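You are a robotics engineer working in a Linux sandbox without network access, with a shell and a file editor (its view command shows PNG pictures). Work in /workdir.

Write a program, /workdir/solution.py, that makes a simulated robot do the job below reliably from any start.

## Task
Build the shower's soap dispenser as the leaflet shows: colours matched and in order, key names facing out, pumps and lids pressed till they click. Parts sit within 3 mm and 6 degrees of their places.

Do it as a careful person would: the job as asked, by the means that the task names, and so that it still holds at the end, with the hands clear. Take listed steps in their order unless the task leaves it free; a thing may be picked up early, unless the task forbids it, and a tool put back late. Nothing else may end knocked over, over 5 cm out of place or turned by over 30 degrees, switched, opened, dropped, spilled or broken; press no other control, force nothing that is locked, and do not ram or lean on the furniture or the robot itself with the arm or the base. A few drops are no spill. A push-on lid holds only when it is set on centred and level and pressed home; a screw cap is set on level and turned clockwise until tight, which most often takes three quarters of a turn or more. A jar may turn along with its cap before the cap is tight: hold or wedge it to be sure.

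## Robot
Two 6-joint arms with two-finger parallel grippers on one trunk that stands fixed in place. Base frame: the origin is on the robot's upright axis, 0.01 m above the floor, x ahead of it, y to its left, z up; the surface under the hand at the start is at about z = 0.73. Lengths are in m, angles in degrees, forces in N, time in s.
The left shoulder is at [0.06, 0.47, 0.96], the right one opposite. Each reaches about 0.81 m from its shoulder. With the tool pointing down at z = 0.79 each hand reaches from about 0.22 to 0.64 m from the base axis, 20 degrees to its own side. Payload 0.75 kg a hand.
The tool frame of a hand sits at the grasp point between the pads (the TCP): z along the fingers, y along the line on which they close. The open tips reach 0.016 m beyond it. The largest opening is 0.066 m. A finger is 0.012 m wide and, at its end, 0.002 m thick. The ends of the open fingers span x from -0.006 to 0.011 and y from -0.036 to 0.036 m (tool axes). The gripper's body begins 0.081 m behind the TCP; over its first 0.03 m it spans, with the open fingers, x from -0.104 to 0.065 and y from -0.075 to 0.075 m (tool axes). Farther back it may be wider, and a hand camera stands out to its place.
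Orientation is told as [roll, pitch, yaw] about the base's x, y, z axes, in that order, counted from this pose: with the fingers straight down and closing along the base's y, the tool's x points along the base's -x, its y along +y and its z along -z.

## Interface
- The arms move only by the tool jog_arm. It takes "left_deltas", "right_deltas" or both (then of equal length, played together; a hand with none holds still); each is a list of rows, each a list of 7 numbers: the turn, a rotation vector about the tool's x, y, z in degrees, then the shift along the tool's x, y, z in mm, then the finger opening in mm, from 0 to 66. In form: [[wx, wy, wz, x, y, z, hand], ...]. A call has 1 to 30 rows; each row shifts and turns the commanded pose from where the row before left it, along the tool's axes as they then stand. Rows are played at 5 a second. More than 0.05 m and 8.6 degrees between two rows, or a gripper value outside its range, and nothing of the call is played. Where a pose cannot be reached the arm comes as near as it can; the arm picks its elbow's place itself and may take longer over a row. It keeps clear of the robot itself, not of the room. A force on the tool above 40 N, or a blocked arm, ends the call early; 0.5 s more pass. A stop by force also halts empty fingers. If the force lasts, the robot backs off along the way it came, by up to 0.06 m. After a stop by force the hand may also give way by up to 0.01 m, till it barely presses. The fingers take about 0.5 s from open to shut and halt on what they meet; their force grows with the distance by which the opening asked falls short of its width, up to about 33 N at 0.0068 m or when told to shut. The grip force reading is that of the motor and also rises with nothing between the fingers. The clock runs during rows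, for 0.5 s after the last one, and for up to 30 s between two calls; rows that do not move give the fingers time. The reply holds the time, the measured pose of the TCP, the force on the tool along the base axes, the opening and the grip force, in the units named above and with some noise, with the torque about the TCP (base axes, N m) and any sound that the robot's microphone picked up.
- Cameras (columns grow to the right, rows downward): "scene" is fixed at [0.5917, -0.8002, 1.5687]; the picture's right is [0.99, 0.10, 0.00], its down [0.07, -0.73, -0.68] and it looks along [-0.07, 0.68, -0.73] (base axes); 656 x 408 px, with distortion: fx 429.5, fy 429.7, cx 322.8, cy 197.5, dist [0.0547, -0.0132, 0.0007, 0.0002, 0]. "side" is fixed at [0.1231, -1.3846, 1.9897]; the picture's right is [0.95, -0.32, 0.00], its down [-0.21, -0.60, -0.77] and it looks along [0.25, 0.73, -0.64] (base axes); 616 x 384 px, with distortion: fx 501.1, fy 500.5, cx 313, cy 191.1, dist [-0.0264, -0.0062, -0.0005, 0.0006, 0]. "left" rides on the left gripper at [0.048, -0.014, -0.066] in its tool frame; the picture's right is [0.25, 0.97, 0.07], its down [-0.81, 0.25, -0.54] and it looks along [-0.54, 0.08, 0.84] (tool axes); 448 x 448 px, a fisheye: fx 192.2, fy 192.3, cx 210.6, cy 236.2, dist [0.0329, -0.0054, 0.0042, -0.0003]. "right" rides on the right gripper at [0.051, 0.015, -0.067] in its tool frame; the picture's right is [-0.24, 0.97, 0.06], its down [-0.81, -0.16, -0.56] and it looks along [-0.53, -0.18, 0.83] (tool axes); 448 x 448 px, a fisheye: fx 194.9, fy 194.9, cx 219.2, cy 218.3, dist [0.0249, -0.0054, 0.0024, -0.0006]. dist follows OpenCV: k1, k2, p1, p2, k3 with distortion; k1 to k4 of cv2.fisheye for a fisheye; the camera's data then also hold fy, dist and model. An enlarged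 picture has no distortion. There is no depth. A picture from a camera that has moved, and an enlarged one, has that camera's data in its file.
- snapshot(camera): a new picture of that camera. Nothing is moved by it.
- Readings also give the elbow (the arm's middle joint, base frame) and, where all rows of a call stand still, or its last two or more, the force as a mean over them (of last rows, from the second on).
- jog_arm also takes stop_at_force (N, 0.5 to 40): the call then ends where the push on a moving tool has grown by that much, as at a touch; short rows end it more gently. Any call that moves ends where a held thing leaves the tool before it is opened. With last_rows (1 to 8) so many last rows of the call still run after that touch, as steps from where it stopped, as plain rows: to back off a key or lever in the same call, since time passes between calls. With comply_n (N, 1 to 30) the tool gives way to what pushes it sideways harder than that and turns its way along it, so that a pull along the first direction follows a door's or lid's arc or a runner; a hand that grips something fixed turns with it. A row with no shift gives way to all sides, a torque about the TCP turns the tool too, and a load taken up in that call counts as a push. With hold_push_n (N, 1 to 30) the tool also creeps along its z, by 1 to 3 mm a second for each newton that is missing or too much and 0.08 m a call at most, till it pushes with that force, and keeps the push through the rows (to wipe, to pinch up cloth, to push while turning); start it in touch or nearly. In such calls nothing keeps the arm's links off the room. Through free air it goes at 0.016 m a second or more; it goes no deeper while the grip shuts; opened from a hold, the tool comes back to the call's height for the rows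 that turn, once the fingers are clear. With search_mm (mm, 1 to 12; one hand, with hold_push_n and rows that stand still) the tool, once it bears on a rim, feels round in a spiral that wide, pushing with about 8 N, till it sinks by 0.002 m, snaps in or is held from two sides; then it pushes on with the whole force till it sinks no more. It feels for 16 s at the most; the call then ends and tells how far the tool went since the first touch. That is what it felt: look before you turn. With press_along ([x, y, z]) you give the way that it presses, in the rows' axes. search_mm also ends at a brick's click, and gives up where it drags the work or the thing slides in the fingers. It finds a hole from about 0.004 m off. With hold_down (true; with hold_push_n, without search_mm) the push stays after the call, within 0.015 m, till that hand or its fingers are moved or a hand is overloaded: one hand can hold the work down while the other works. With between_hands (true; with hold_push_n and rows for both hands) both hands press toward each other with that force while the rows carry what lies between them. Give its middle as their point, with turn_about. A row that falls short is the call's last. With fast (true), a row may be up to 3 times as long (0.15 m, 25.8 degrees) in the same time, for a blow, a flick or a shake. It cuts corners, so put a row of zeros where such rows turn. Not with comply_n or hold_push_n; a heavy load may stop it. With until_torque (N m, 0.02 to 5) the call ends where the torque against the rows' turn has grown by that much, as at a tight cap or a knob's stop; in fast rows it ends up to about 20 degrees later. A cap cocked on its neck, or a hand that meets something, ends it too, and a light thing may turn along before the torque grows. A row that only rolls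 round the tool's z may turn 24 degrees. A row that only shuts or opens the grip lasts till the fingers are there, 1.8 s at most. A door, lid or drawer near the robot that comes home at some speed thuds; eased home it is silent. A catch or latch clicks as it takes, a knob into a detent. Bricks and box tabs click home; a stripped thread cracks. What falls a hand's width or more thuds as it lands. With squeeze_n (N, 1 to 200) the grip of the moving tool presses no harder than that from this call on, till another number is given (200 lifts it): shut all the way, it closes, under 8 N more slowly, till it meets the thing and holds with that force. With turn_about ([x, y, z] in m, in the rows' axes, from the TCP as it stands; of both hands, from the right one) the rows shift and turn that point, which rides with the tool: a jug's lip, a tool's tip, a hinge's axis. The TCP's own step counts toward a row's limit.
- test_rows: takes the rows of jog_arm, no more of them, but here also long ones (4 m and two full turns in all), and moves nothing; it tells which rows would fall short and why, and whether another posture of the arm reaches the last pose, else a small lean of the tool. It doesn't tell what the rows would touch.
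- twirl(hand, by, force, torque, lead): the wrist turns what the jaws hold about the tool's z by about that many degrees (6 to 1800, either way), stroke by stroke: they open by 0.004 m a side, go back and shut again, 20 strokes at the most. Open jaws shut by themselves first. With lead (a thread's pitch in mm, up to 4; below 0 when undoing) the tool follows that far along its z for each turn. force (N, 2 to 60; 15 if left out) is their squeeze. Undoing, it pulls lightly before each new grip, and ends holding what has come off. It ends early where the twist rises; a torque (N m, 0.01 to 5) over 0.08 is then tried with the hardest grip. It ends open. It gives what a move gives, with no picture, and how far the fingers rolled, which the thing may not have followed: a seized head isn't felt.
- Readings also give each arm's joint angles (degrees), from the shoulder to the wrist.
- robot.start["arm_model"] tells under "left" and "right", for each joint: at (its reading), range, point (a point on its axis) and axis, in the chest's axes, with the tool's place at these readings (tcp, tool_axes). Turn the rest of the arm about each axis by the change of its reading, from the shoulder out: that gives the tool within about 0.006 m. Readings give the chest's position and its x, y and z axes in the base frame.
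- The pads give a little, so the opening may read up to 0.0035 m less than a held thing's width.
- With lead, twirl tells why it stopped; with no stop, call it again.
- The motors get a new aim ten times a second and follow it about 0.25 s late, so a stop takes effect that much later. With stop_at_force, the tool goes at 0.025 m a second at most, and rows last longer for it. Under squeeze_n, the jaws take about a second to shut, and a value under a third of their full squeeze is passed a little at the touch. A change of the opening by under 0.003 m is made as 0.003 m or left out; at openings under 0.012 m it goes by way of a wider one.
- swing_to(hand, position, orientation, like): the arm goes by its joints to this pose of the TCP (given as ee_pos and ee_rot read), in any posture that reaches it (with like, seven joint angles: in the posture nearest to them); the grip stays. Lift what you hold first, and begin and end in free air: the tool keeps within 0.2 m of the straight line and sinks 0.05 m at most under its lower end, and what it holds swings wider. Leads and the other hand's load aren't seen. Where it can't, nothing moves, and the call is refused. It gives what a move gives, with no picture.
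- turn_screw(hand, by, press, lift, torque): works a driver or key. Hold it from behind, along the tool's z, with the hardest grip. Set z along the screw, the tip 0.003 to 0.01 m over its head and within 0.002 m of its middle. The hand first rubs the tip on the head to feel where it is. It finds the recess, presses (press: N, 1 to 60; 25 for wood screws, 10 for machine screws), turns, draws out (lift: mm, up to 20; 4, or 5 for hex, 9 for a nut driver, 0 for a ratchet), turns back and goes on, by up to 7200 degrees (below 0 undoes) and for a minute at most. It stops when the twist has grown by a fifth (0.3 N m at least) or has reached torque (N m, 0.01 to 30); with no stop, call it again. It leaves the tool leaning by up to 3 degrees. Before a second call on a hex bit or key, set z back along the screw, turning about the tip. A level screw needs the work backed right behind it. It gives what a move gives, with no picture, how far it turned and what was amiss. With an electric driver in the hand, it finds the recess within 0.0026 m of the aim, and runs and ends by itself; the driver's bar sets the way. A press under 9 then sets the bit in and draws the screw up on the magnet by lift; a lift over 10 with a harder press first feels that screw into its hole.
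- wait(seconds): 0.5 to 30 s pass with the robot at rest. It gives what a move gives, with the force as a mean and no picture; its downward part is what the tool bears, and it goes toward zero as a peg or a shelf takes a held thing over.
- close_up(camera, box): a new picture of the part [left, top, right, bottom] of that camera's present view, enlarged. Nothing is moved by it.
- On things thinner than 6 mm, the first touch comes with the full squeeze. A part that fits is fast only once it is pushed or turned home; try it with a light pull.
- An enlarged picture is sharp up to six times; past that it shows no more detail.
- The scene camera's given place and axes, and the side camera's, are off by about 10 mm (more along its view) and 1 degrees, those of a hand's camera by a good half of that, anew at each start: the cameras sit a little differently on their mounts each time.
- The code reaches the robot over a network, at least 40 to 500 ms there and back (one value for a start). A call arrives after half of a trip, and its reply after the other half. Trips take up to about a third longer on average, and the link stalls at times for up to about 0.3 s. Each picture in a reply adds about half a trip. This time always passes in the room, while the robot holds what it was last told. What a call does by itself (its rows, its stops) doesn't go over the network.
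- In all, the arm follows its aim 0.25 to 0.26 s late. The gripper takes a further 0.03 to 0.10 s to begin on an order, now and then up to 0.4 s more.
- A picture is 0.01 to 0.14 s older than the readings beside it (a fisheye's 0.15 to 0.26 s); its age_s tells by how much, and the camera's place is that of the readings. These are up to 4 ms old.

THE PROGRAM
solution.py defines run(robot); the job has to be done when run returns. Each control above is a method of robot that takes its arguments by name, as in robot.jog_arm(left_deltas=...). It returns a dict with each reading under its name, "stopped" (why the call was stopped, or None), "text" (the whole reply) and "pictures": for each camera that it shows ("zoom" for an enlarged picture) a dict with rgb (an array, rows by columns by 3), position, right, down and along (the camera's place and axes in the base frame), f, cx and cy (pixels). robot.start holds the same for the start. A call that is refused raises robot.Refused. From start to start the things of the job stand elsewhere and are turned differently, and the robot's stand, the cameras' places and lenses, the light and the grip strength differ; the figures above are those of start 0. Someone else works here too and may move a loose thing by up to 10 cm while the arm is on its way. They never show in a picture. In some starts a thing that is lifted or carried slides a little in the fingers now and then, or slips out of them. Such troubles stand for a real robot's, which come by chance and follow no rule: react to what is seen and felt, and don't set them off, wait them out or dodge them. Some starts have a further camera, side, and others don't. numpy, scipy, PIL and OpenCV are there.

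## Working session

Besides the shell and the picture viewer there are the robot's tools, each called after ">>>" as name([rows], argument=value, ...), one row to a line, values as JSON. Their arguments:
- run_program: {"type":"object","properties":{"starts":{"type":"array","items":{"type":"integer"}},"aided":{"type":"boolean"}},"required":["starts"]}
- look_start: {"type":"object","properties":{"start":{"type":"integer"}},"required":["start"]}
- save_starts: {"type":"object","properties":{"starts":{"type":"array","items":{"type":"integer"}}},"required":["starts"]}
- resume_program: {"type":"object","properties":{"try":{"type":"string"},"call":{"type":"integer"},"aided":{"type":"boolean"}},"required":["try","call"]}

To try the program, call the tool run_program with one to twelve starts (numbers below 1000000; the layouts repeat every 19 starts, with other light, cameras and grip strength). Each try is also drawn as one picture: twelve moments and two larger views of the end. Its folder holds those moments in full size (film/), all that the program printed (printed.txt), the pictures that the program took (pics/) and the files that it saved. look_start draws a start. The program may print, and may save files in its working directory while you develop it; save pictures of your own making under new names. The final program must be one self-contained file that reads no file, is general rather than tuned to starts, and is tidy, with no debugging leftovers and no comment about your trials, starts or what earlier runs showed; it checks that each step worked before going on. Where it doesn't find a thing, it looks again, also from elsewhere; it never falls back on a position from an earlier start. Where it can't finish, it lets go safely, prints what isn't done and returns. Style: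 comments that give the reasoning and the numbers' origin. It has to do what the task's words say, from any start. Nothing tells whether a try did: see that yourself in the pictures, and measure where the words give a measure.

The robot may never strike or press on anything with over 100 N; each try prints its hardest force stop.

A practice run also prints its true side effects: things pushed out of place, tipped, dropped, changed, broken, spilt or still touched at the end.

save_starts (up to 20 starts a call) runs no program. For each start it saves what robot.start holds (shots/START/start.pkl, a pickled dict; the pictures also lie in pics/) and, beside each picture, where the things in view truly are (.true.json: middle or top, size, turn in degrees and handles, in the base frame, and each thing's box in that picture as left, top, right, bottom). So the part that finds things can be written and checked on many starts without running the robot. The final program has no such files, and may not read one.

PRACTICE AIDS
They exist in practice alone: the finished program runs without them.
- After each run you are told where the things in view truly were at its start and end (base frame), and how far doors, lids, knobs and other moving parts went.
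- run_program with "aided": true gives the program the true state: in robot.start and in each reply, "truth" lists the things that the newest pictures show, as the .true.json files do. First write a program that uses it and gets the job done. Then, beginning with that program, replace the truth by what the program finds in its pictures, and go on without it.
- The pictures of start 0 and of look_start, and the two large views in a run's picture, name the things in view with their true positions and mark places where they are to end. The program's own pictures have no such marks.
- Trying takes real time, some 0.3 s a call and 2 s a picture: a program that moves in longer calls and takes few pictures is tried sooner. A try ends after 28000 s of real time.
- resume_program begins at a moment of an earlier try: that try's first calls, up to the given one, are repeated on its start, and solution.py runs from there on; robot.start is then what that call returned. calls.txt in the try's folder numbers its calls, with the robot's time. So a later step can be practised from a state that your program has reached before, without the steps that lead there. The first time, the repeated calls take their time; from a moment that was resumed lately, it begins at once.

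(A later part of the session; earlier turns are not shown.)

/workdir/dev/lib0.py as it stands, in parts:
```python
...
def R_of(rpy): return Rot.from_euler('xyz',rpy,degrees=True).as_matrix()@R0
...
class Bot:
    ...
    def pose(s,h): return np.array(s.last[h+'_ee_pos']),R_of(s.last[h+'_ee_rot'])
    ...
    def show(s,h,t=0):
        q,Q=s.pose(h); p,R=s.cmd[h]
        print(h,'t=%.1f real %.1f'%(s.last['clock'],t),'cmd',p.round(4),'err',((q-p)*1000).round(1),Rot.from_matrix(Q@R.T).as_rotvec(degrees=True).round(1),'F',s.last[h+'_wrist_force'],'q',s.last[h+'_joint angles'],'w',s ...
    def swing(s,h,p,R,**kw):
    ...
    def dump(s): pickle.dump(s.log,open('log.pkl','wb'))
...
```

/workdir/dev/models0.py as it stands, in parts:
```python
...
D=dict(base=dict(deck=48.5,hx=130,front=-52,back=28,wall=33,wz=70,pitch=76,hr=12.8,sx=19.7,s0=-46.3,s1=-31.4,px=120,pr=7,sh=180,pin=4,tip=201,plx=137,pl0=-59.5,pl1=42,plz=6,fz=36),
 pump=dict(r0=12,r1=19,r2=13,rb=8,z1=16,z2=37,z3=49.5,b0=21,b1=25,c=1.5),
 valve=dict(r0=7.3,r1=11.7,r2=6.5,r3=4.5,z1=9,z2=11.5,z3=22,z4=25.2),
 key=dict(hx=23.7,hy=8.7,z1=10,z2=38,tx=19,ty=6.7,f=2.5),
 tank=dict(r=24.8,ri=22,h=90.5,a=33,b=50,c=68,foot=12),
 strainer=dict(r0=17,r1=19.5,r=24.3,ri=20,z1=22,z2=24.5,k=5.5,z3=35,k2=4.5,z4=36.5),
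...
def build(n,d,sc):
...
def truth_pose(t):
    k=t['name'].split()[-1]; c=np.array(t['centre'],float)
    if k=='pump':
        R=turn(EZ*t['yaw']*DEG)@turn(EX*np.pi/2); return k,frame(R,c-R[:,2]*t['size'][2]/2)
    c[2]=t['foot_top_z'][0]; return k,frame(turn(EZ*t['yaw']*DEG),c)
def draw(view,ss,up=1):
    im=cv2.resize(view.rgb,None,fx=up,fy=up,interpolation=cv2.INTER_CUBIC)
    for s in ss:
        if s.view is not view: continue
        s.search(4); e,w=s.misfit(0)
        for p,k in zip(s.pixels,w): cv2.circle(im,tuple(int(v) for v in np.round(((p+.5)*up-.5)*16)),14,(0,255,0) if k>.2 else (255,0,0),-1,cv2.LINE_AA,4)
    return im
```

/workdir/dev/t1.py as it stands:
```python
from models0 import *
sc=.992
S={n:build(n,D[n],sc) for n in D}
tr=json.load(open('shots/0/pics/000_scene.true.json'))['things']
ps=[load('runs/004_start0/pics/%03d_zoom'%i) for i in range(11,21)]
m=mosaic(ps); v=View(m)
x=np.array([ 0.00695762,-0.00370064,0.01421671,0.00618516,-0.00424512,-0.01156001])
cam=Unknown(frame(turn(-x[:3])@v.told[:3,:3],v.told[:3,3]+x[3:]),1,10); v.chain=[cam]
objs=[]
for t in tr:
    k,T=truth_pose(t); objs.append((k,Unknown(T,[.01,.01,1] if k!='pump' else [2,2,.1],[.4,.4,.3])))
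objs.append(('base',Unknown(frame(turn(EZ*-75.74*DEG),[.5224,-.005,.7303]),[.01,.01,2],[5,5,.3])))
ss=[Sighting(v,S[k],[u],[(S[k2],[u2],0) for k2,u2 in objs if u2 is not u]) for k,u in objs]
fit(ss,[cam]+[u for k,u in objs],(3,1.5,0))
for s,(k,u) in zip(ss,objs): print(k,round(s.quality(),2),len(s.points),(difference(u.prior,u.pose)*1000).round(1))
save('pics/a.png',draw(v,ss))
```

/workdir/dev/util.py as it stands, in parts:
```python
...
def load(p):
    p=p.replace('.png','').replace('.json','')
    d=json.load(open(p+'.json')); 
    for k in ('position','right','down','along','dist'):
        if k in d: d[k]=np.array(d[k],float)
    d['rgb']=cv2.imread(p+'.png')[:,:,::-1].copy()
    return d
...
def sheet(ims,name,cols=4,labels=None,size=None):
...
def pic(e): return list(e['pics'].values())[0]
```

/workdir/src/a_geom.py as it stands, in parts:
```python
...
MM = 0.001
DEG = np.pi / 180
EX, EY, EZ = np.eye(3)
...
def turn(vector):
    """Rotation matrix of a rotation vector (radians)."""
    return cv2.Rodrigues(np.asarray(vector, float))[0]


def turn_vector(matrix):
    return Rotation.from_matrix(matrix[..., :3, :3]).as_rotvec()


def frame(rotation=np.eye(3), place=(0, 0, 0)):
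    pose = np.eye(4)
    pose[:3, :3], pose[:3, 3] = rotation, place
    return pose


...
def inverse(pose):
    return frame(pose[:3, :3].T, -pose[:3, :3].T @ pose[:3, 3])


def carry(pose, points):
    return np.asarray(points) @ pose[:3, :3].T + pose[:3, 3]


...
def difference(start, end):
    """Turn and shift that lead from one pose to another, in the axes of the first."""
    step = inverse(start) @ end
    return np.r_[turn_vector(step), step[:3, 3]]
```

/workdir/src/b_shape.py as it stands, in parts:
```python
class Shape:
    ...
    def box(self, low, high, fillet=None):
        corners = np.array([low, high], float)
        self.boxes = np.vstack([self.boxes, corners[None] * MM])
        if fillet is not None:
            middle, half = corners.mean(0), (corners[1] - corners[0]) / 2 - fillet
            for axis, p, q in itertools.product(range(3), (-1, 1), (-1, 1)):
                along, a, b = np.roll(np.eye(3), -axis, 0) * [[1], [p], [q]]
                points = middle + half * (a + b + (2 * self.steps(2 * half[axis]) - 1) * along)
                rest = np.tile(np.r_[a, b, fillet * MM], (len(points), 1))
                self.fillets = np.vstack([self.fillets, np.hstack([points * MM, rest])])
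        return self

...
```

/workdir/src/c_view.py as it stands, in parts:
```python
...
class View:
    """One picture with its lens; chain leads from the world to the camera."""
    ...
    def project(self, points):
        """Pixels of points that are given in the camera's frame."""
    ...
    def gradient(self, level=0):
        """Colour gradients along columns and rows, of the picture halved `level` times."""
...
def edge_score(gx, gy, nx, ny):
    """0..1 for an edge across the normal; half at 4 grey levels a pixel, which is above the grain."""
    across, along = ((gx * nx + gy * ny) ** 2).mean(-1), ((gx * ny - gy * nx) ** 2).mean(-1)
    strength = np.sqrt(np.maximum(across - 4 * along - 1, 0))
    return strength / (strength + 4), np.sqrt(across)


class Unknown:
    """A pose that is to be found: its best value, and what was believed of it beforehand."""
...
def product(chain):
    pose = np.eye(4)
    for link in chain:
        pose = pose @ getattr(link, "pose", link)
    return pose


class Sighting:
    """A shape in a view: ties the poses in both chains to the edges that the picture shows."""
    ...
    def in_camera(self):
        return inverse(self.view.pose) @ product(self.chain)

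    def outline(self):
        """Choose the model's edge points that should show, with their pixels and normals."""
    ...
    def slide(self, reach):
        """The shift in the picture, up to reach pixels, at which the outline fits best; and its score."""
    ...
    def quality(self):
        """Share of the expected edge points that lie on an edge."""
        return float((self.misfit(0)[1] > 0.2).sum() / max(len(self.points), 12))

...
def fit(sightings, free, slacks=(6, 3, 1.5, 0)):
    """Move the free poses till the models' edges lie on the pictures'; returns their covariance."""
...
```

View /workdir/pics/a.png

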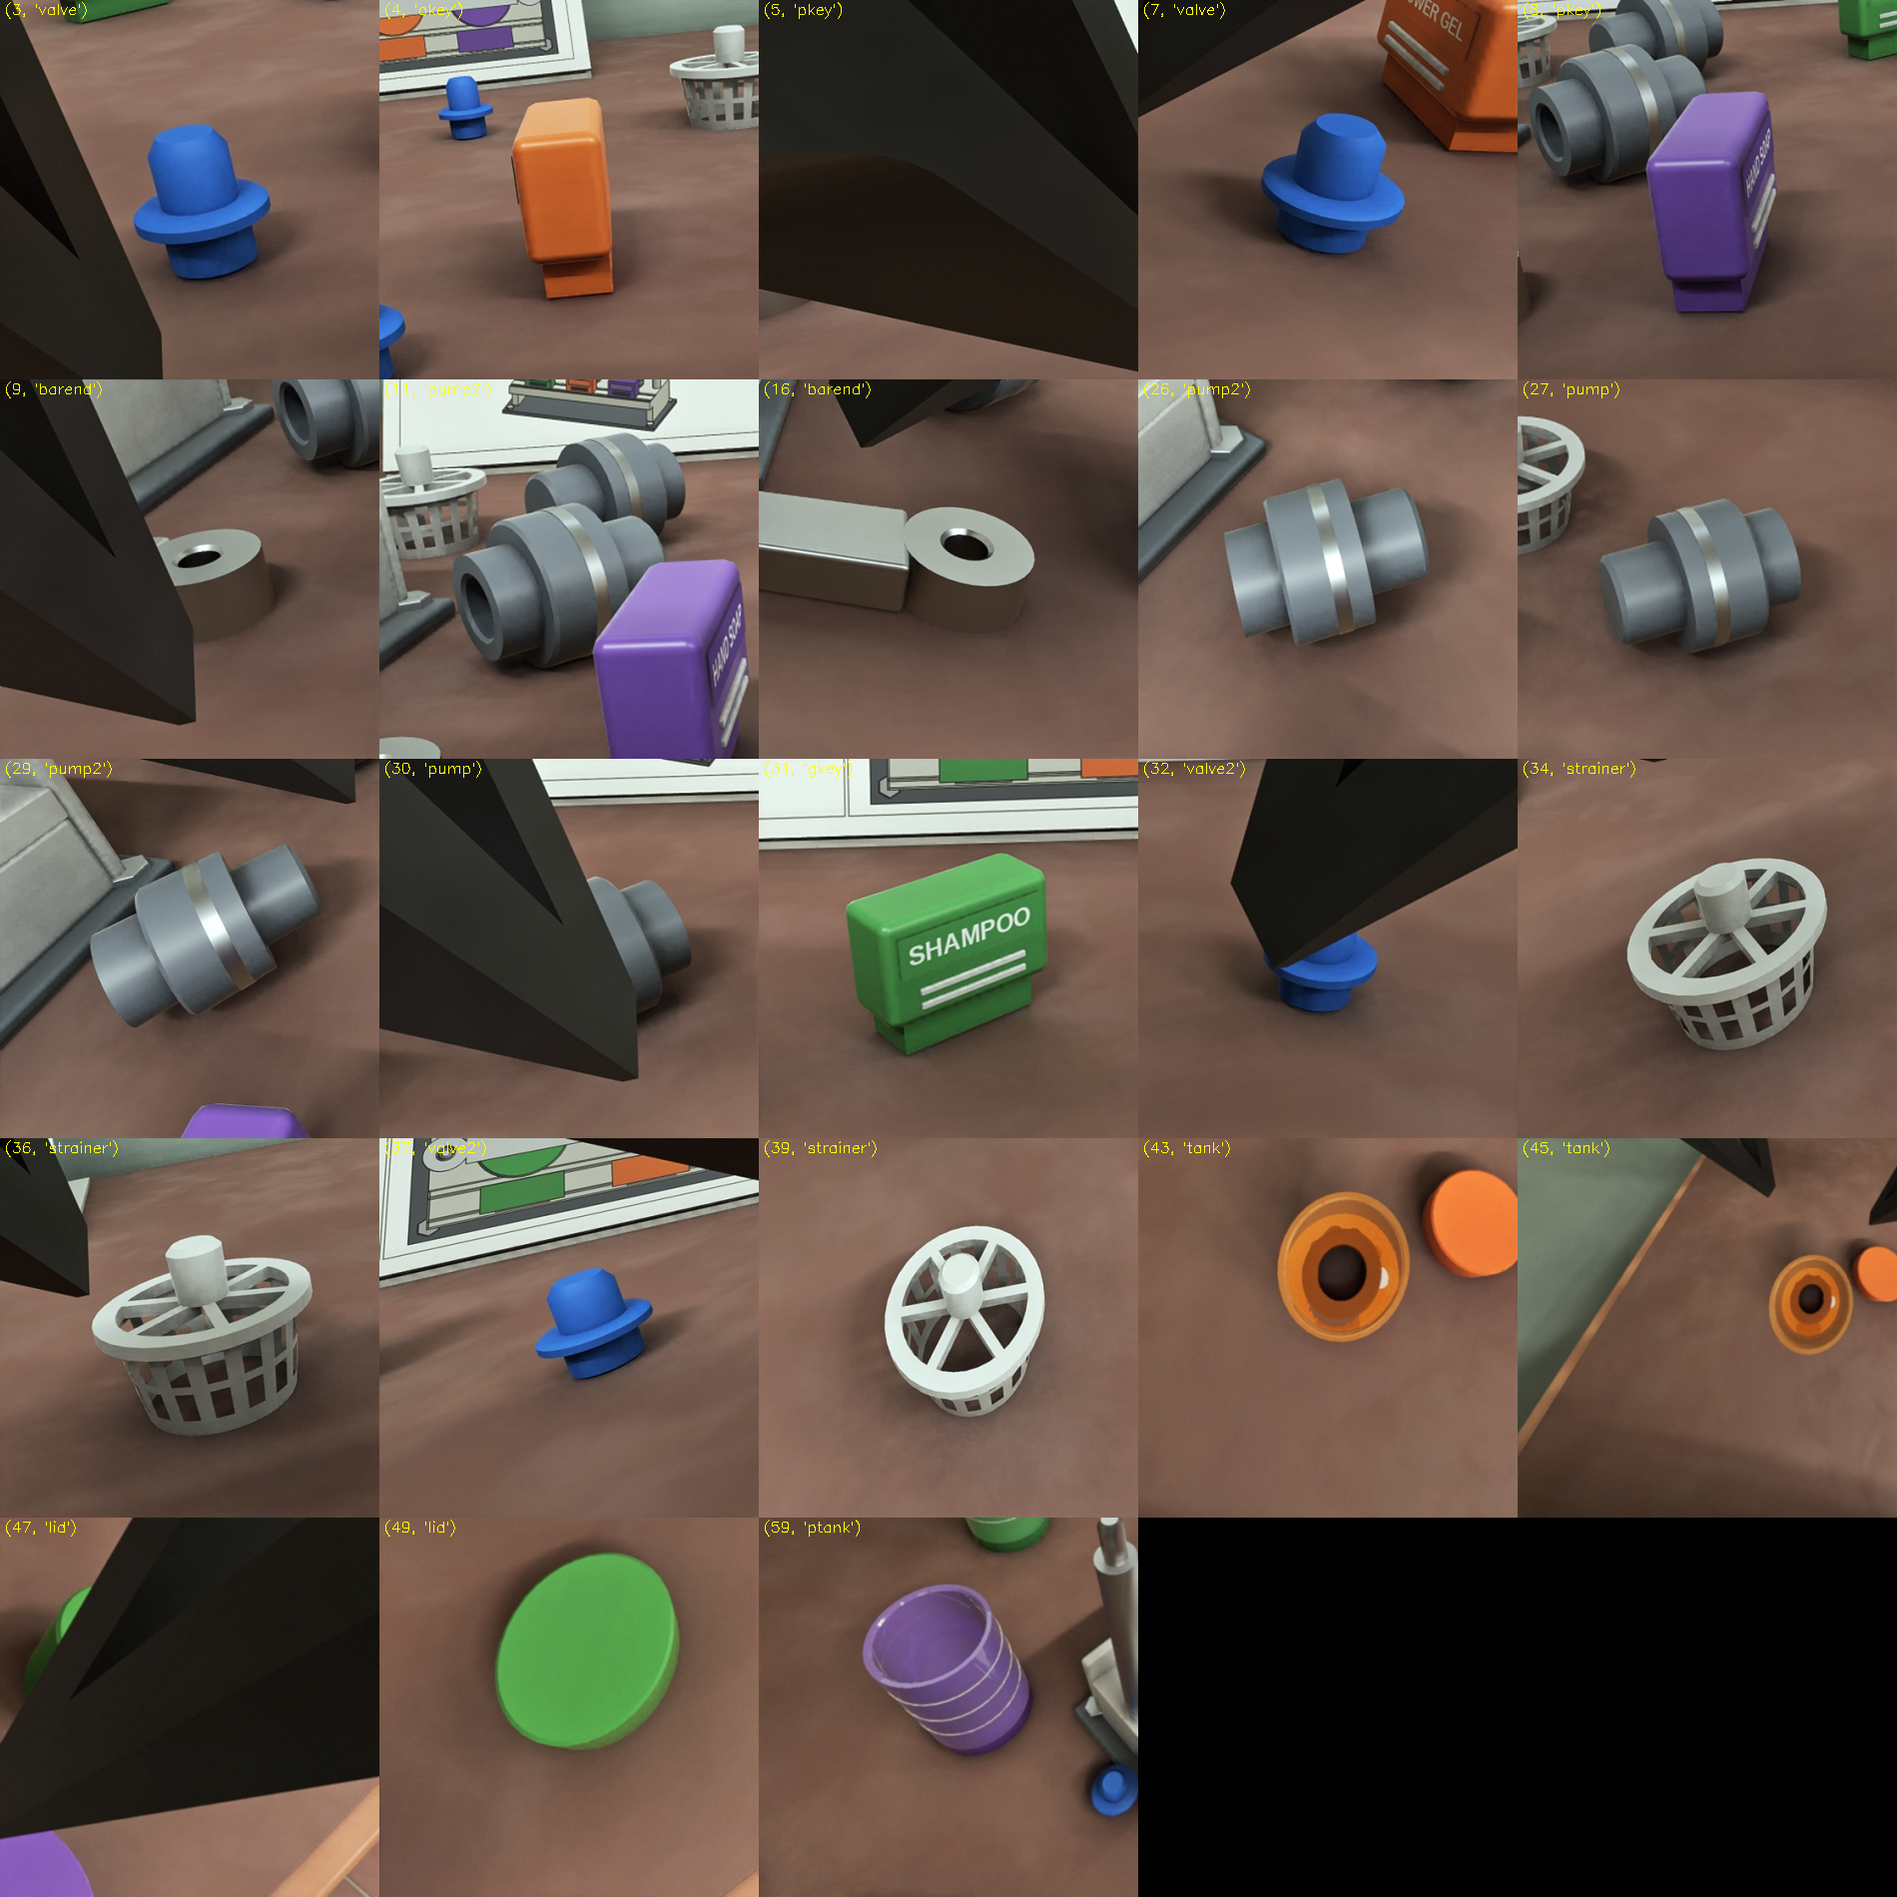

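```bash
cd /workdir; python3 dev/t1.py
```

```text
valve 0.71 78 [ 0.  -0.  -0.  -0.2 -0.4  0. ]
key 0.91 34 [-0.   0.  -1.4  0.4  0.6  0.2]
tank 0.95 183 [ 0.  -0.   0.  -0.5 -0.3 -0.2]
strainer 0.89 207 [ 0.   0.  -0.   0.3 -0.3 -0.2]
valve 0.0 0 [0. 0. 0. 0. 0. 0.]
key 0.87 54 [ 0.   0.   3.1  0.2  0.4 -0.1]
tank 0.87 183 [ 0.  -0.   0.  -0.1  0.1  0.1]
strainer 0.81 182 [-0.  -0.  -0.  -0.2  0.4  0.3]
valve 0.78 78 [-0.   0.  -0.   0.2  0.3  0.1]
key 0.91 34 [-0.  -0.   3.9 -0.   0.3  0.1]
tank 0.92 183 [ 0.   0.  -0.   0.4 -0.4 -0.3]
strainer 0.92 190 [-0.  -0.  -0.  -0.2 -0.3 -0.1]
bar 0.88 185 [-0.   0.   0.4 -0.4  0.2  0.3]
pump 0.08 171 [ 2.4 26.9  0.  -0.  -0.  -0.1]
lid 1.0 88 [ 0.   0.   0.   0.1 -0.2 -0. ]
pump 0.11 203 [ 33.1 -61.5   0.   -0.3  -0.2  -0.1]
base 0.87 634 [ 0.  -0.  -0.1 -0.9  0.3 -0. ]
```

View /workdir/pics/a.png

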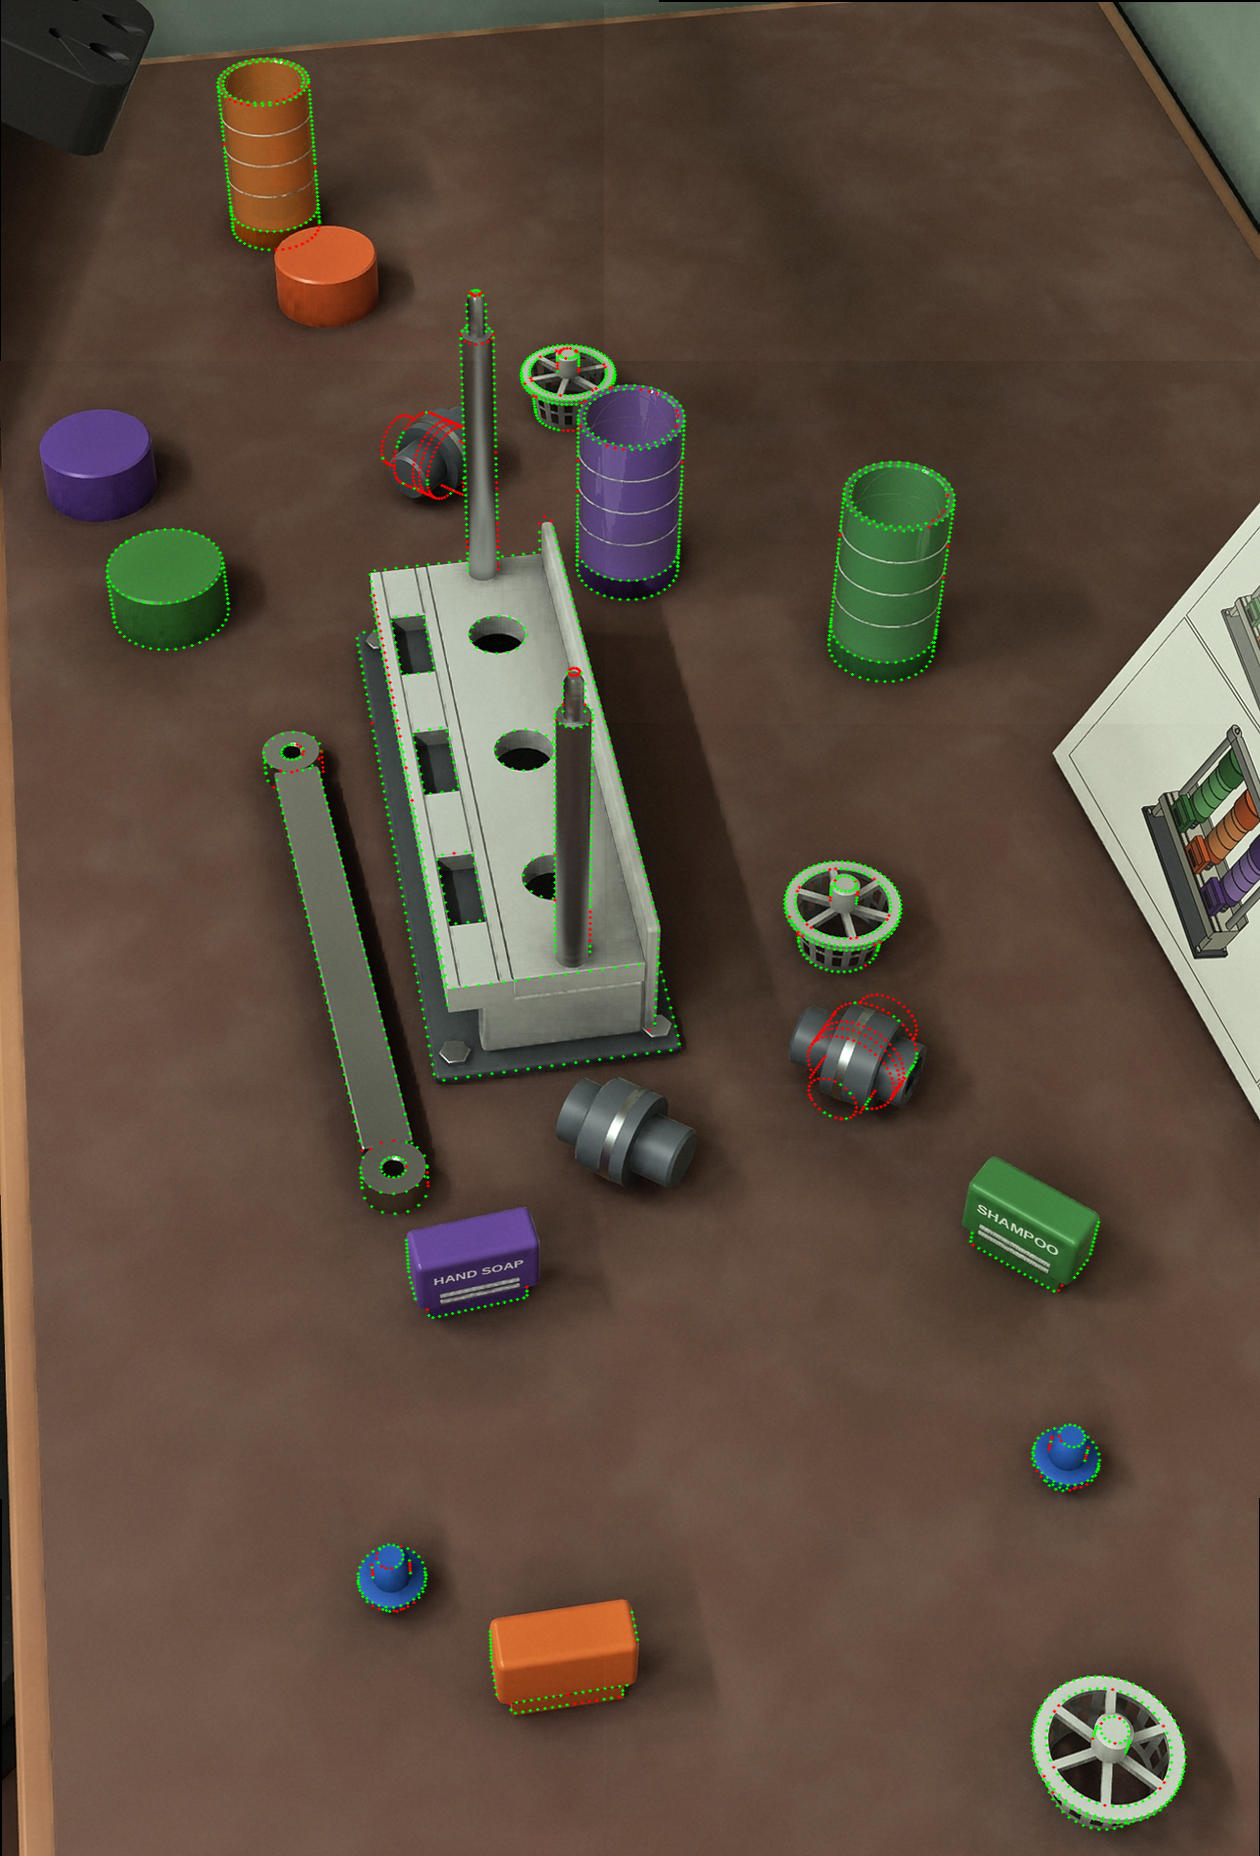

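```bash
cd /workdir; python3 - <<'E'
s=open('src/b_shape.py').read()
s=s.replace("""        self.boxes = np.vstack([self.boxes, corners[None] * MM])
""","""        inset = 0.3 * (fillet or 0) * np.array([[1], [-1]])     # keeps the solid inside its rounded edges
        self.boxes = np.vstack([self.boxes, (corners + inset)[None] * MM])
""")
open('src/b_shape.py','w').write(s)
s=open('dev/models0.py').read()
s=s.replace("R=turn(EZ*t['yaw']*DEG)@turn(EX*np.pi/2)","R=turn(EZ*(t['yaw']-90)*DEG)@turn(EX*np.pi/2)")
open('dev/models0.py','w').write(s)
E
cat > dev/t2.py <<'E'
from models0 import *
import sys
from lib0 import R_of
st=int(sys.argv[1]); sc={0:.992,10:1.004,4:.97}[st]
S={n:build(n,D[n],sc) for n in D}
L=pickle.load(open(f'runs/008_start{st}/log.pkl','rb'))
tr=L[0]['truth']; z0=np.mean([t['foot_top_z'][0] for t in tr])
objs=[]
for t in tr:
    k,T=truth_pose(t); objs.append((k,Unknown(T,[.01,.01,.5] if k!='pump' else [2,.5,.1],[.3,.3,.3])))
def rotsearch(v,ss,rng=7):
    gx,gy=v.gradient(); resp=np.array([cv2.GaussianBlur(edge_score(gx,gy,float(np.cos(b*np.pi/8)),float(np.sin(b*np.pi/8)))[0],(0,0),1.5) for b in range(8)])
    P=[];B=[]
    for s in ss:
        if s.outline(): P.append(carry(s.in_camera(),s.points)[::3]); B.append((np.round(np.arctan2(*s.normals.T[::-1])*8/np.pi).astype(int)%8)[::3])
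    P=np.vstack(P);B=np.concatenate(B)
    g=np.arange(-rng,rng+.1,.7)*DEG; W=np.array(list(itertools.product(g,g,g))); Rs=Rotation.from_rotvec(W).as_matrix()
    sco=[]
    for Rk in np.array_split(Rs,20):
        U=np.round(v.project(np.einsum('nj,kji->kni',P,Rk))).astype(int).clip(0,v.size-1); sco.append(resp[B,U[...,1],U[...,0]].mean(1))
    sco=np.concatenate(sco); return Rs[sco.argmax()]
def sights(v): return [Sighting(v,S[k],[u],[(S[k2],[u2],0) for k2,u2 in objs if u2 is not u and k2 in('base','tank')]) for k,u in objs]
# fixed cameras and base
ss=[];cams={};views=[]
for e in L[1:7]:
    v=View(pic(e)); c=e['tag'][0]
    if c not in cams:
        cams[c]=Unknown(v.told,2,20); v.chain=[cams[c]]; s_=sights(v); cams[c].pose=cams[c].pose@frame(rotsearch(v,s_,2.8)); fit(s_,[cams[c]],(4,3,2,1,0))
    v.chain=[cams[c]]; views.append(v)
    if e['tag'][1]!='full': s_=sights(v); fit(s_,[cams[c]]) if e['tag'][1]=='wide' else 0
v=views[2]; best=None
for yaw in range(-125,-55,3):
    T=frame(turn(EZ*yaw*DEG),{0:[.52,0],10:[.46,.22],4:[.47,.08]}[st]+[z0]); s=Sighting(v,S['base'],[T]); d,q=s.slide(80)
    if best is None or q>best[0]: best=(q,T,d)
q,T,d=best
for _ in range(2):
    c=T[:3,3]+[0,0,.048]; u=v.project(carry(inverse(v.pose),c))+d; r=v.pose[:3,:3]@np.r_[(u-v.centre)/v.focal,1]; T[:2,3]=(v.pose[:3,3]+r*(c[2]-v.pose[2,3])/r[2])[:2]; d,q=Sighting(v,S['base'],[T]).slide(20)
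base=Unknown(T,[.01,.01,5],[10,10,.2]); objs.append(('base',base))
fit([Sighting(v,S['base'],[base])],[base],(8,6,3,1.5))
ss=[s for v in views for s in sights(v)]
fit(ss,list(cams.values())+[u for k,u in objs],(3,1.5,0))
print('base',base.pose[:3,3],turn_vector(base.pose)/DEG,[round(s.quality(),2) for s in ss if s.shape is S['base']])
for c,u in cams.items(): print(c,difference(u.prior,u.pose)/([DEG]*3+[MM]*3))
out=[];ims=[]
for i,e in enumerate(L):
    if e['tag'][1]!='cal': continue
    h=e['tag'][0]; v=View(pic(e)); cam=Unknown(v.told,5,15); v.chain=[cam]; ss=sights(v)
    cam.pose=cam.pose@frame(rotsearch(v,ss)); fit(ss,[cam],(5,4,3,2,1,0))
    if i+1<len(L) and L[i+1]['tag'][1]=='calz':
        v2=View(pic(L[i+1])); v2.chain=[cam]; ss=sights(v2)+ss
    C=fit(ss,[cam],(2,1,0))
    tool=frame(R_of(e['read'][h+'_ee_rot']),e['read'][h+'_ee_pos'])
    mount=inverse(tool)@v.told; true=cam.pose@inverse(mount)
    q=sum(s.quality()*len(s.points) for s in ss)/sum(len(s.points) for s in ss)
    print(h,round(q,2),'tool-frame',(difference(tool,true)/([DEG]*3+[MM]*3)).round(1),'world',(turn_vector(true@inverse(tool))/DEG).round(1),((true-tool)[:3,3]/MM).round(1),np.delete(e['read'][h+'_joint angles'],2))
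    out.append(dict(h=h,tool=tool,mount=mount,cam=cam.pose,q=e['read'][h+'_joint angles'],qual=q,C=C,cmd=e['cmd'][h],F=e['read'][h+'_wrist_force'],Tq=e['read'][h+'_torque'])); ims.append(draw(v,ss))
pickle.dump(dict(out=out,objs=[(k,u.pose) for k,u in objs],cams={c:u.pose for c,u in cams.items()},model=L[0]['read']['arm_model']),open(f'dev/cal{st}.pkl','wb'))
sheet(ims[::5],f'pics/cal{st}.png',4)
E
time python3 dev/t2.py 0; (python3 dev/t2.py 10 > dev/c10.txt & python3 dev/t2.py 4 > dev/c4.txt; wait); head -8 dev/c10.txt dev/c4.txt
```

```text
base [ 0.52245902 -0.0044283   0.73020742] [-4.34163806e-04 -1.14497789e-03 -7.57455741e+01] [0.82, 0.9, 0.86, 0.54, 0.63, 0.58]
scene [-0.31427294  0.25162969  0.86691404  8.63088374 13.00810485  5.8421466 ]
side [-0.29731672 -0.01567717 -0.33066393 -5.92654673  0.24214531 -7.95877942]
right 0.46 tool-frame [-0.  -1.   1.5 -3.8  3.4  2. ] world [ 0.5 -1.1 -1.3] [ 3.2  4.  -2. ] [ 24.7   7.5  96.  -11.2  71.4  13.2]
right 0.54 tool-frame [ 0.2 -0.8  1.4 -4.1  3.6  2.3] world [ 0.2 -0.4 -1.6] [-0.3  5.8 -1.2] [ 32.9  35.9  48.   14.6  97.9 -15. ]
right 0.62 tool-frame [-0.5 -0.5  1.4 -2.2  5.3  0.8] world [ 0.6 -0.4 -1.4] [3.5 4.6 0.3] [ 42.7  -3.3 106.7   1.   65.3  56.8]
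right 0.75 tool-frame [-0.4 -0.1  1.3 -3.1  0.3  2.6] world [-0.1  0.  -1.4] [-0.2 -2.2 -3.4] [  8.8  21.8  73.8  15.1  75.4 112.1]
right 0.63 tool-frame [-0.5 -0.9  1.5 -1.1  4.   1.9] world [ 0.3 -1.  -1.5] [ 2.5  3.4 -1.8] [ 34.1  -7.2 104.4  -4.7  78.8  54.3]
right 0.55 tool-frame [-0.5 -0.6  1.6 -3.   6.1 -0.2] world [ 0.8 -0.6 -1.5] [2.2 6.4 0.4] [52.3 14.7 85.2 -6.  76.2 46.8]
right 0.63 tool-frame [-0.1 -0.9  1.5 -2.9  5.7  1.5] world [ 0.4 -0.7 -1.5] [ 3.3  5.7 -0.1] [ 29.   -5.9 107.4  -0.4  63.9  30.7]
right 0.73 tool-frame [-0.5 -0.4  1.4 -0.   3.8  1.6] world [ 0.3 -0.  -1.5] [ 2.1  3.6 -0. ] [40.2 20.8 70.9 14.6 70.2 68.2]
right 0.43 tool-frame [-0.3 -0.9  1.8 -6.9  3.5  0.5] world [ 1.4 -0.5 -1.5] [ 2.5  7.3 -0.2] [ 54.1 -12.4 110.3 -17.4  74.4  12.2]
right 0.66 tool-frame [ 0.  -0.9  1.7 -6.5  2.2 -0.1] world [ 1.2 -0.6 -1.4] [ 0.7  6.8 -0.7] [ 50.2 -12.3 110.5 -14.2  80.6 -14.4]
right 0.65 tool-frame [ 0.1 -0.7  1.4 -5.7  3.7  1.1] world [ 0.7  0.1 -1.4] [1.  6.6 2. ] [ 36.3   9.4  86.2  18.1  65.4 -16.5]
right 0.76 tool-frame [-0.3 -0.9  1.4  2.2  1.7  1. ] world [-0.6 -0.3 -1.5] [ 1.9  2.1 -0.8] [ 21.    7.9  96.1  -8.1  68.4 115.4]
right 0.43 tool-frame [ 0.3 -0.6  1.5 -5.   1.7  1.4] world [ 0.8 -0.7 -1.2] [ 2.2  4.8 -1. ] [ 23.9  25.   70.4 -13.3  66.4 -24.4]
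right 0.35 tool-frame [ 0.3 -0.6  1.4 -4.9  2.5  1.6] world [ 0.4 -0.5 -1.4] [ 2.   5.3 -0.6] [ 16.3 -12.5 117.3   6.   65.7 -28. ]
right 0.35 tool-frame [ 0.2 -0.6  1.4 -4.4  2.9  1.9] world [ 0.  -0.5 -1.4] [ 1.8  5.1 -1.4] [ 19.2   1.  104.1   9.4  78.1 -17.2]
right 0.66 tool-frame [ 0.1 -0.9  1.6 -5.7  2.7  0.1] world [ 1.  -0.5 -1.5] [-0.   6.3 -0.4] [ 49.7  22.5  65.8  -6.1  90.4 -15.4]
right 0.39 tool-frame [ 0.3 -0.6  1.4 -4.9  1.4  1.2] world [ 0.8 -0.5 -1.2] [ 1.9  4.9 -0.1] [ 19.1   9.9  92.3  -2.4  56.2 -34.3]
right 0.65 tool-frame [ 0.1 -0.8  1.4 -2.4  2.9  2.4] world [-0.6 -0.5 -1.4] [ 2.8  2.4 -2.6] [ 8.5  8.1 95.   9.1 84.7 25.5]
right 0.35 tool-frame [ 0.1 -0.7  1.5 -5.4  4.   0.4] world [ 0.2 -0.9 -1.4] [ 2.7  6.1 -1.2] [ 28.3  -0.6 101.3  -6.2  83.7  -0.7]
right 0.52 tool-frame [ 0.3 -0.6  1.4 -5.4  1.7  1.5] world [ 0.9 -0.2 -1.3] [1.  5.8 0.1] [ 28.2  19.8  77.2   2.7  60.9 -36.6]
right 0.48 tool-frame [-0.1 -0.9  1.5 -5.3  4.9  1.2] world [ 0.4 -0.6 -1.5] [ 1.   7.2 -1.3] [42.9  4.9 96.1  6.9 85.7  4.3]
right 0.7 tool-frame [-0.2 -0.9  1.3 -1.2  2.8  0.7] world [ 0.2 -0.8 -1.4] [2.7 1.5 0.5] [16.  14.6 80.8 -5.5 60.5 54.3]
right 0.65 tool-frame [ 0.4 -0.5  1.4 -3.6  1.8  2.5] world [-0.1 -0.5 -1.5] [-0.9  4.2 -2. ] [ 20.   25.6  64.9  10.7 103.2 -46.1]
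right 0.68 tool-frame [ 0.6 -0.4  1.5 -4.1  0.9  1.8] world [ 0.7 -0.3 -1.5] [-3.   2.9 -1.8] [ 32.2  37.1  41.   -0.9 103.  -91. ]
right 0.63 tool-frame [ 0.1 -0.8  1.3 -2.4  2.3  2.6] world [-0.5 -0.4 -1.4] [ 2.4  2.3 -2.5] [ 7.6 14.6 78.4 14.5 93.6 21.4]
right 0.49 tool-frame [-0.8 -0.6  1.2 -2.3  1.8  1.1] world [ 0.5 -0.8 -1.3] [ 2.4  1.2 -1.5] [41.7 14.5 76.8  4.3 95.9 55. ]
right 0.7 tool-frame [-0.3 -0.8  1.4 -1.3  3.   1.7] world [ 0.1 -0.6 -1.5] [ 2.7  2.3 -1.1] [25.5 20.3 74.4  4.6 76.4 50.3]
right 0.55 tool-frame [ 0.2 -0.6  1.6 -8.   1.8  0.5] world [ 1.2 -0.  -1.3] [0.4 8.  1.8] [ 45.8  25.9  69.2  -8.   58.4 -24.2]
right 0.63 tool-frame [ 0.  -0.9  1.6 -4.9  2.9  0.5] world [ 0.8 -1.  -1.3] [-0.6  4.9 -2.8] [ 44.6  28.1  62.5 -17.5 106.5 -23.6]
left 0.72 tool-frame [ 1.9  0.6  4.   7.6 -0.2  3.6] world [-1.8  1.2 -3.9] [-6.8 -1.8 -4.7] [ 33.6  18.3  72.4 -18.3  99.2  56.5]
left 0.4 tool-frame [ 0.8 -0.8  3.6  5.  -0.3  1.5] world [-0.4 -1.3 -3.6] [-4.   1.9 -2.9] [  8.4  -5.4 106.6  15.3  66.3 -29.3]
left 0.55 tool-frame [ 1.2 -0.6  3.7  3.7 -1.   3.5] world [-1.5  0.1 -3.7] [-3.   2.1 -3.6] [ 42.   -1.4 102.9  12.5  76.  -22.7]
left 0.67 tool-frame [1.9 0.1 3.7 7.3 0.4 0.5] world [-1.  -2.2 -3.5] [-5.7 -4.7 -0.1] [16.  19.8 76.7 13.2 71.2 54.9]
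left 0.69 tool-frame [ 1.3 -0.7  3.9  6.  -2.   3.6] world [-0.6  0.  -4.1] [-3.8  3.6 -5. ] [ 50.3  35.5  45.    1.5  85.3 -13.5]
left 0.47 tool-frame [ 1.  -0.6  3.8  3.4 -1.2  2.5] world [ 0.7  1.3 -3.7] [ 0.3  3.7 -2.3] [ 60.2  -4.3 104.7 -15.   74.9 -41.4]
left 0.38 tool-frame [ 2.   0.5  4.2  7.4 -0.1  3.6] world [-2.   1.7 -3.9] [-7.4  1.5 -3.3] [ 51.7  24.   64.2  -8.7 102.2  45.3]
left 0.66 tool-frame [-0.1  0.2  3.7  1.9  4.2  2.9] world [-0.4  0.4 -3.7] [ 2.3 -3.3 -3.6] [  52.7    5.2   93.1   -2.    91.4 -117.4]
left 0.6 tool-frame [2.4 0.2 3.7 5.1 2.9 2.2] world [-1.3 -2.6 -3.2] [-5.3 -1.8 -2.9] [10.  21.3 70.2 20.6 73.6 43.3]
left 0.42 tool-frame [ 1.9  0.1  4.   7.3 -1.7  4.8] world [-1.8  1.8 -3.6] [-7.6  2.3 -4.1] [53.2 17.9 76.3 -8.5 99.4 31.2]
left 0.54 tool-frame [ 2.   0.5  3.7  7.3 -0.3  1.9] world [-1.8 -0.5 -3.8] [-7.  -2.1 -2. ] [ 40.1 -10.5 109.4   4.6  73.4  51.3]
left 0.71 tool-frame [1.4 1.6 4.  7.3 3.1 3.1] world [-1.6  0.7 -4.2] [-5.1 -4.3 -5.3] [ 44.2  35.6  50.3 -18.3 104.3 111. ]
left 0.63 tool-frame [2.  0.7 3.9 8.1 0.3 3. ] world [-1.6  0.5 -4. ] [-7.6 -1.3 -4. ] [48.6  9.8 83.3 -7.5 84.9 62.1]
left 0.36 tool-frame [ 1.9 -0.1  3.9  4.7 -0.6  2.2] world [-2.9 -0.3 -3.2] [-5.1 -0.6 -0.8] [16.8  1.5 93.6  9.  99.  15.7]
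left 0.38 tool-frame [2.8 0.7 4.2 8.5 4.2 0.4] world [-2.8  0.9 -4.2] [-8.6  4.  -0.2] [50.  10.7 81.1 -3.  90.7 51.3]
left 0.68 tool-frame [1.  1.2 3.9 7.5 0.2 2.6] world [-1.9 -0.6 -3.7] [-1.  -7.3 -3.1] [ 18.9  32.1  57.5  -1.5 101.4 105.8]
left 0.63 tool-frame [ 0.5 -0.7  4.3  4.4 -0.3  5.7] world [-2.1  0.1 -3.8] [-3.   3.9 -5.3] [ 24.9  37.1  42.1  11.4 116.  -48.8]
left 0.62 tool-frame [ 0.5 -0.6  3.9  3.2 -1.4  4.5] world [-0.6  1.7 -3.5] [-1.7  4.4 -3.3] [ 34.5  36.7  53.3 -16.4 100.5 -51.9]
left 0.67 tool-frame [ 1.3 -0.6  3.8  4.8 -1.   3.6] world [-0.6  0.7 -3.9] [-2.5  3.6 -4.2] [ 44.4  13.4  83.4  -3.5  74.9 -18. ]
left 0.43 tool-frame [ 1.2 -0.4  3.3  5.3 -0.6  1.7] world [-0.1  0.  -3.6] [-4.3  1.6 -3.3] [ 19.6   3.  103.7  -6.6  54.7  -1.5]
left 0.53 tool-frame [ 1.4 -0.7  3.9  5.4 -0.8  4.2] world [-1.8  0.1 -3.8] [-5.   2.5 -4. ] [ 26.7   3.1  90.7   5.7  88.5 -13.3]
left 0.3 tool-frame [2.9 0.9 4.7 5.4 6.3 0.8] world [-4.5  0.1 -3.4] [-6.4  5.3  1.2] [ 39.9   1.  104.9  17.1  87.5  47. ]
left 0.68 tool-frame [0.9 1.4 3.5 9.7 2.5 1.5] world [-0.7  0.4 -3.8] [-5.  -7.7 -4.3] [ 50.5  -7.1 114.2 -18.4  73.3 126.1]
left 0.67 tool-frame [ 1.1 -0.5  3.5  4.4 -0.6  3.1] world [ 0.6  0.5 -3.6] [-0.1  3.8 -3.9] [ 48.1   7.1  96.2 -12.5  57.6 -27.3]
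left 0.3 tool-frame [ 1.7 -0.2  3.7  4.4 -0.3  1.3] world [-0.4  1.4 -3.8] [-3.1  2.7 -1.9] [ 34.2 -10.1 108.2 -15.1  73.7  -2.7]
left 0.63 tool-frame [ 1.6 -0.4  3.8  5.4 -1.4  3.4] world [-1.2  0.9 -3.9] [-4.3  3.3 -3.6] [46.3  0.5 98.4 -0.9 79.5 -4.2]
left 0.54 tool-frame [2.  0.4 4.2 8.2 0.7 3.9] world [-2.2  0.3 -4.2] [-8.4  0.  -3.6] [ 45.5  38.6  36.3   0.5 106.9  50.5]
left 0.53 tool-frame [2.1 0.5 3.9 8.2 0.4 3.6] world [-2.1  0.2 -3.9] [-8.2 -0.8 -3.5] [46.7 15.8 77.7  0.2 87.  55.1]
==> dev/c10.txt <==
base [0.47158215 0.22562411 0.73498033] [ 1.75985284e-03 -2.04611059e-03 -1.03383326e+02] [0.39, 0.34, 0.37, 0.46, 0.38, 0.41]
scene [-0.23480881  0.06583378 -0.77427433 -1.53631337  1.79234231 -0.57735039]
side [ 0.21091945  0.3393518  -0.06469652  1.52508312 -2.69512262 -1.86415887]
right 0.16 tool-frame [ -0.5  -6.1   5.2 -19.2 -21.7  -1.7] world [ 4.5 -5.3 -4.1] [26.7 -8.1  7.6] [ 41.4   7.4  96.1 -11.1  71.4  13. ]
right 0.6 tool-frame [ -0.6   1.7  -1.    4.4  -4.6 -10.8] world [-1.   1.   1.4] [ 4.5 -7.3  9.1] [ 49.7  36.3  47.1  14.4  98.3 -14.7]
right 0.33 tool-frame [ 1.2  0.2 -1.3  0.9 -3.5 -8.9] world [-1.4 -0.1  1.2] [-1.5 -5.1  8. ] [ 59.5  -3.4 106.7   0.9  65.2  56.6]
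right 0.57 tool-frame [  1.   -0.8  -1.1  -0.2   2.4 -10.9] world [-0.8  0.6  1.3] [ 2.1 -3.4 10.4] [ 25.6  21.9  73.5  15.1  75.8 112.2]
right 0.33 tool-frame [  1.2   0.6  -1.6  -2.5  -4.4 -11.7] world [-1.3  0.7  1.5] [ 1.  -4.6 11.9] [ 50.9  -7.2 104.4  -4.8  78.8  54.3]

==> dev/c4.txt <==
base [0.5019479  0.1062692  0.73591896] [ 2.17056334e-03 -3.46780474e-03 -9.71373029e+01] [0.71, 0.87, 0.83, 0.75, 0.9, 0.85]
scene [ -0.09603207  -0.09591779   0.9298159    6.53588002 -10.78406704
 -11.922988  ]
side [-0.24265653  0.54563858 -0.14020809  2.57243384 -3.72792808 -2.53983878]
right 0.39 tool-frame [ 3.9 -0.3 -3.2 -1.2  0.5 -5.6] world [-4.  -1.6  2.7] [-0.1  1.5  5.6] [ 34.8   7.4  96.4 -11.3  71.3  13.2]
right 0.71 tool-frame [ 3.5  2.  -1.6  1.5 -0.9 -2.2] world [-3.1 -2.3  2. ] [ 0.4 -2.1  1.8] [ 42.9  36.3  47.2  14.4  98.5 -14.8]
right 0.48 tool-frame [ 2.9 -1.8 -3.6 -3.8  1.8 -4.5] world [-3.4 -2.1  2.9] [3.4 0.7 5.1] [ 52.8  -3.4 106.7   0.9  65.2  56.6]
right 0.73 tool-frame [ 0.2 -3.6 -3.1  1.1  2.3 -2.1] world [-3.8 -0.3  2.9] [2.2 0.2 2.4] [ 18.9  21.8  73.8  15.3  75.6 111.7]
real	1m20.590s
user	1m17.101s
sys	0m3.691s
```

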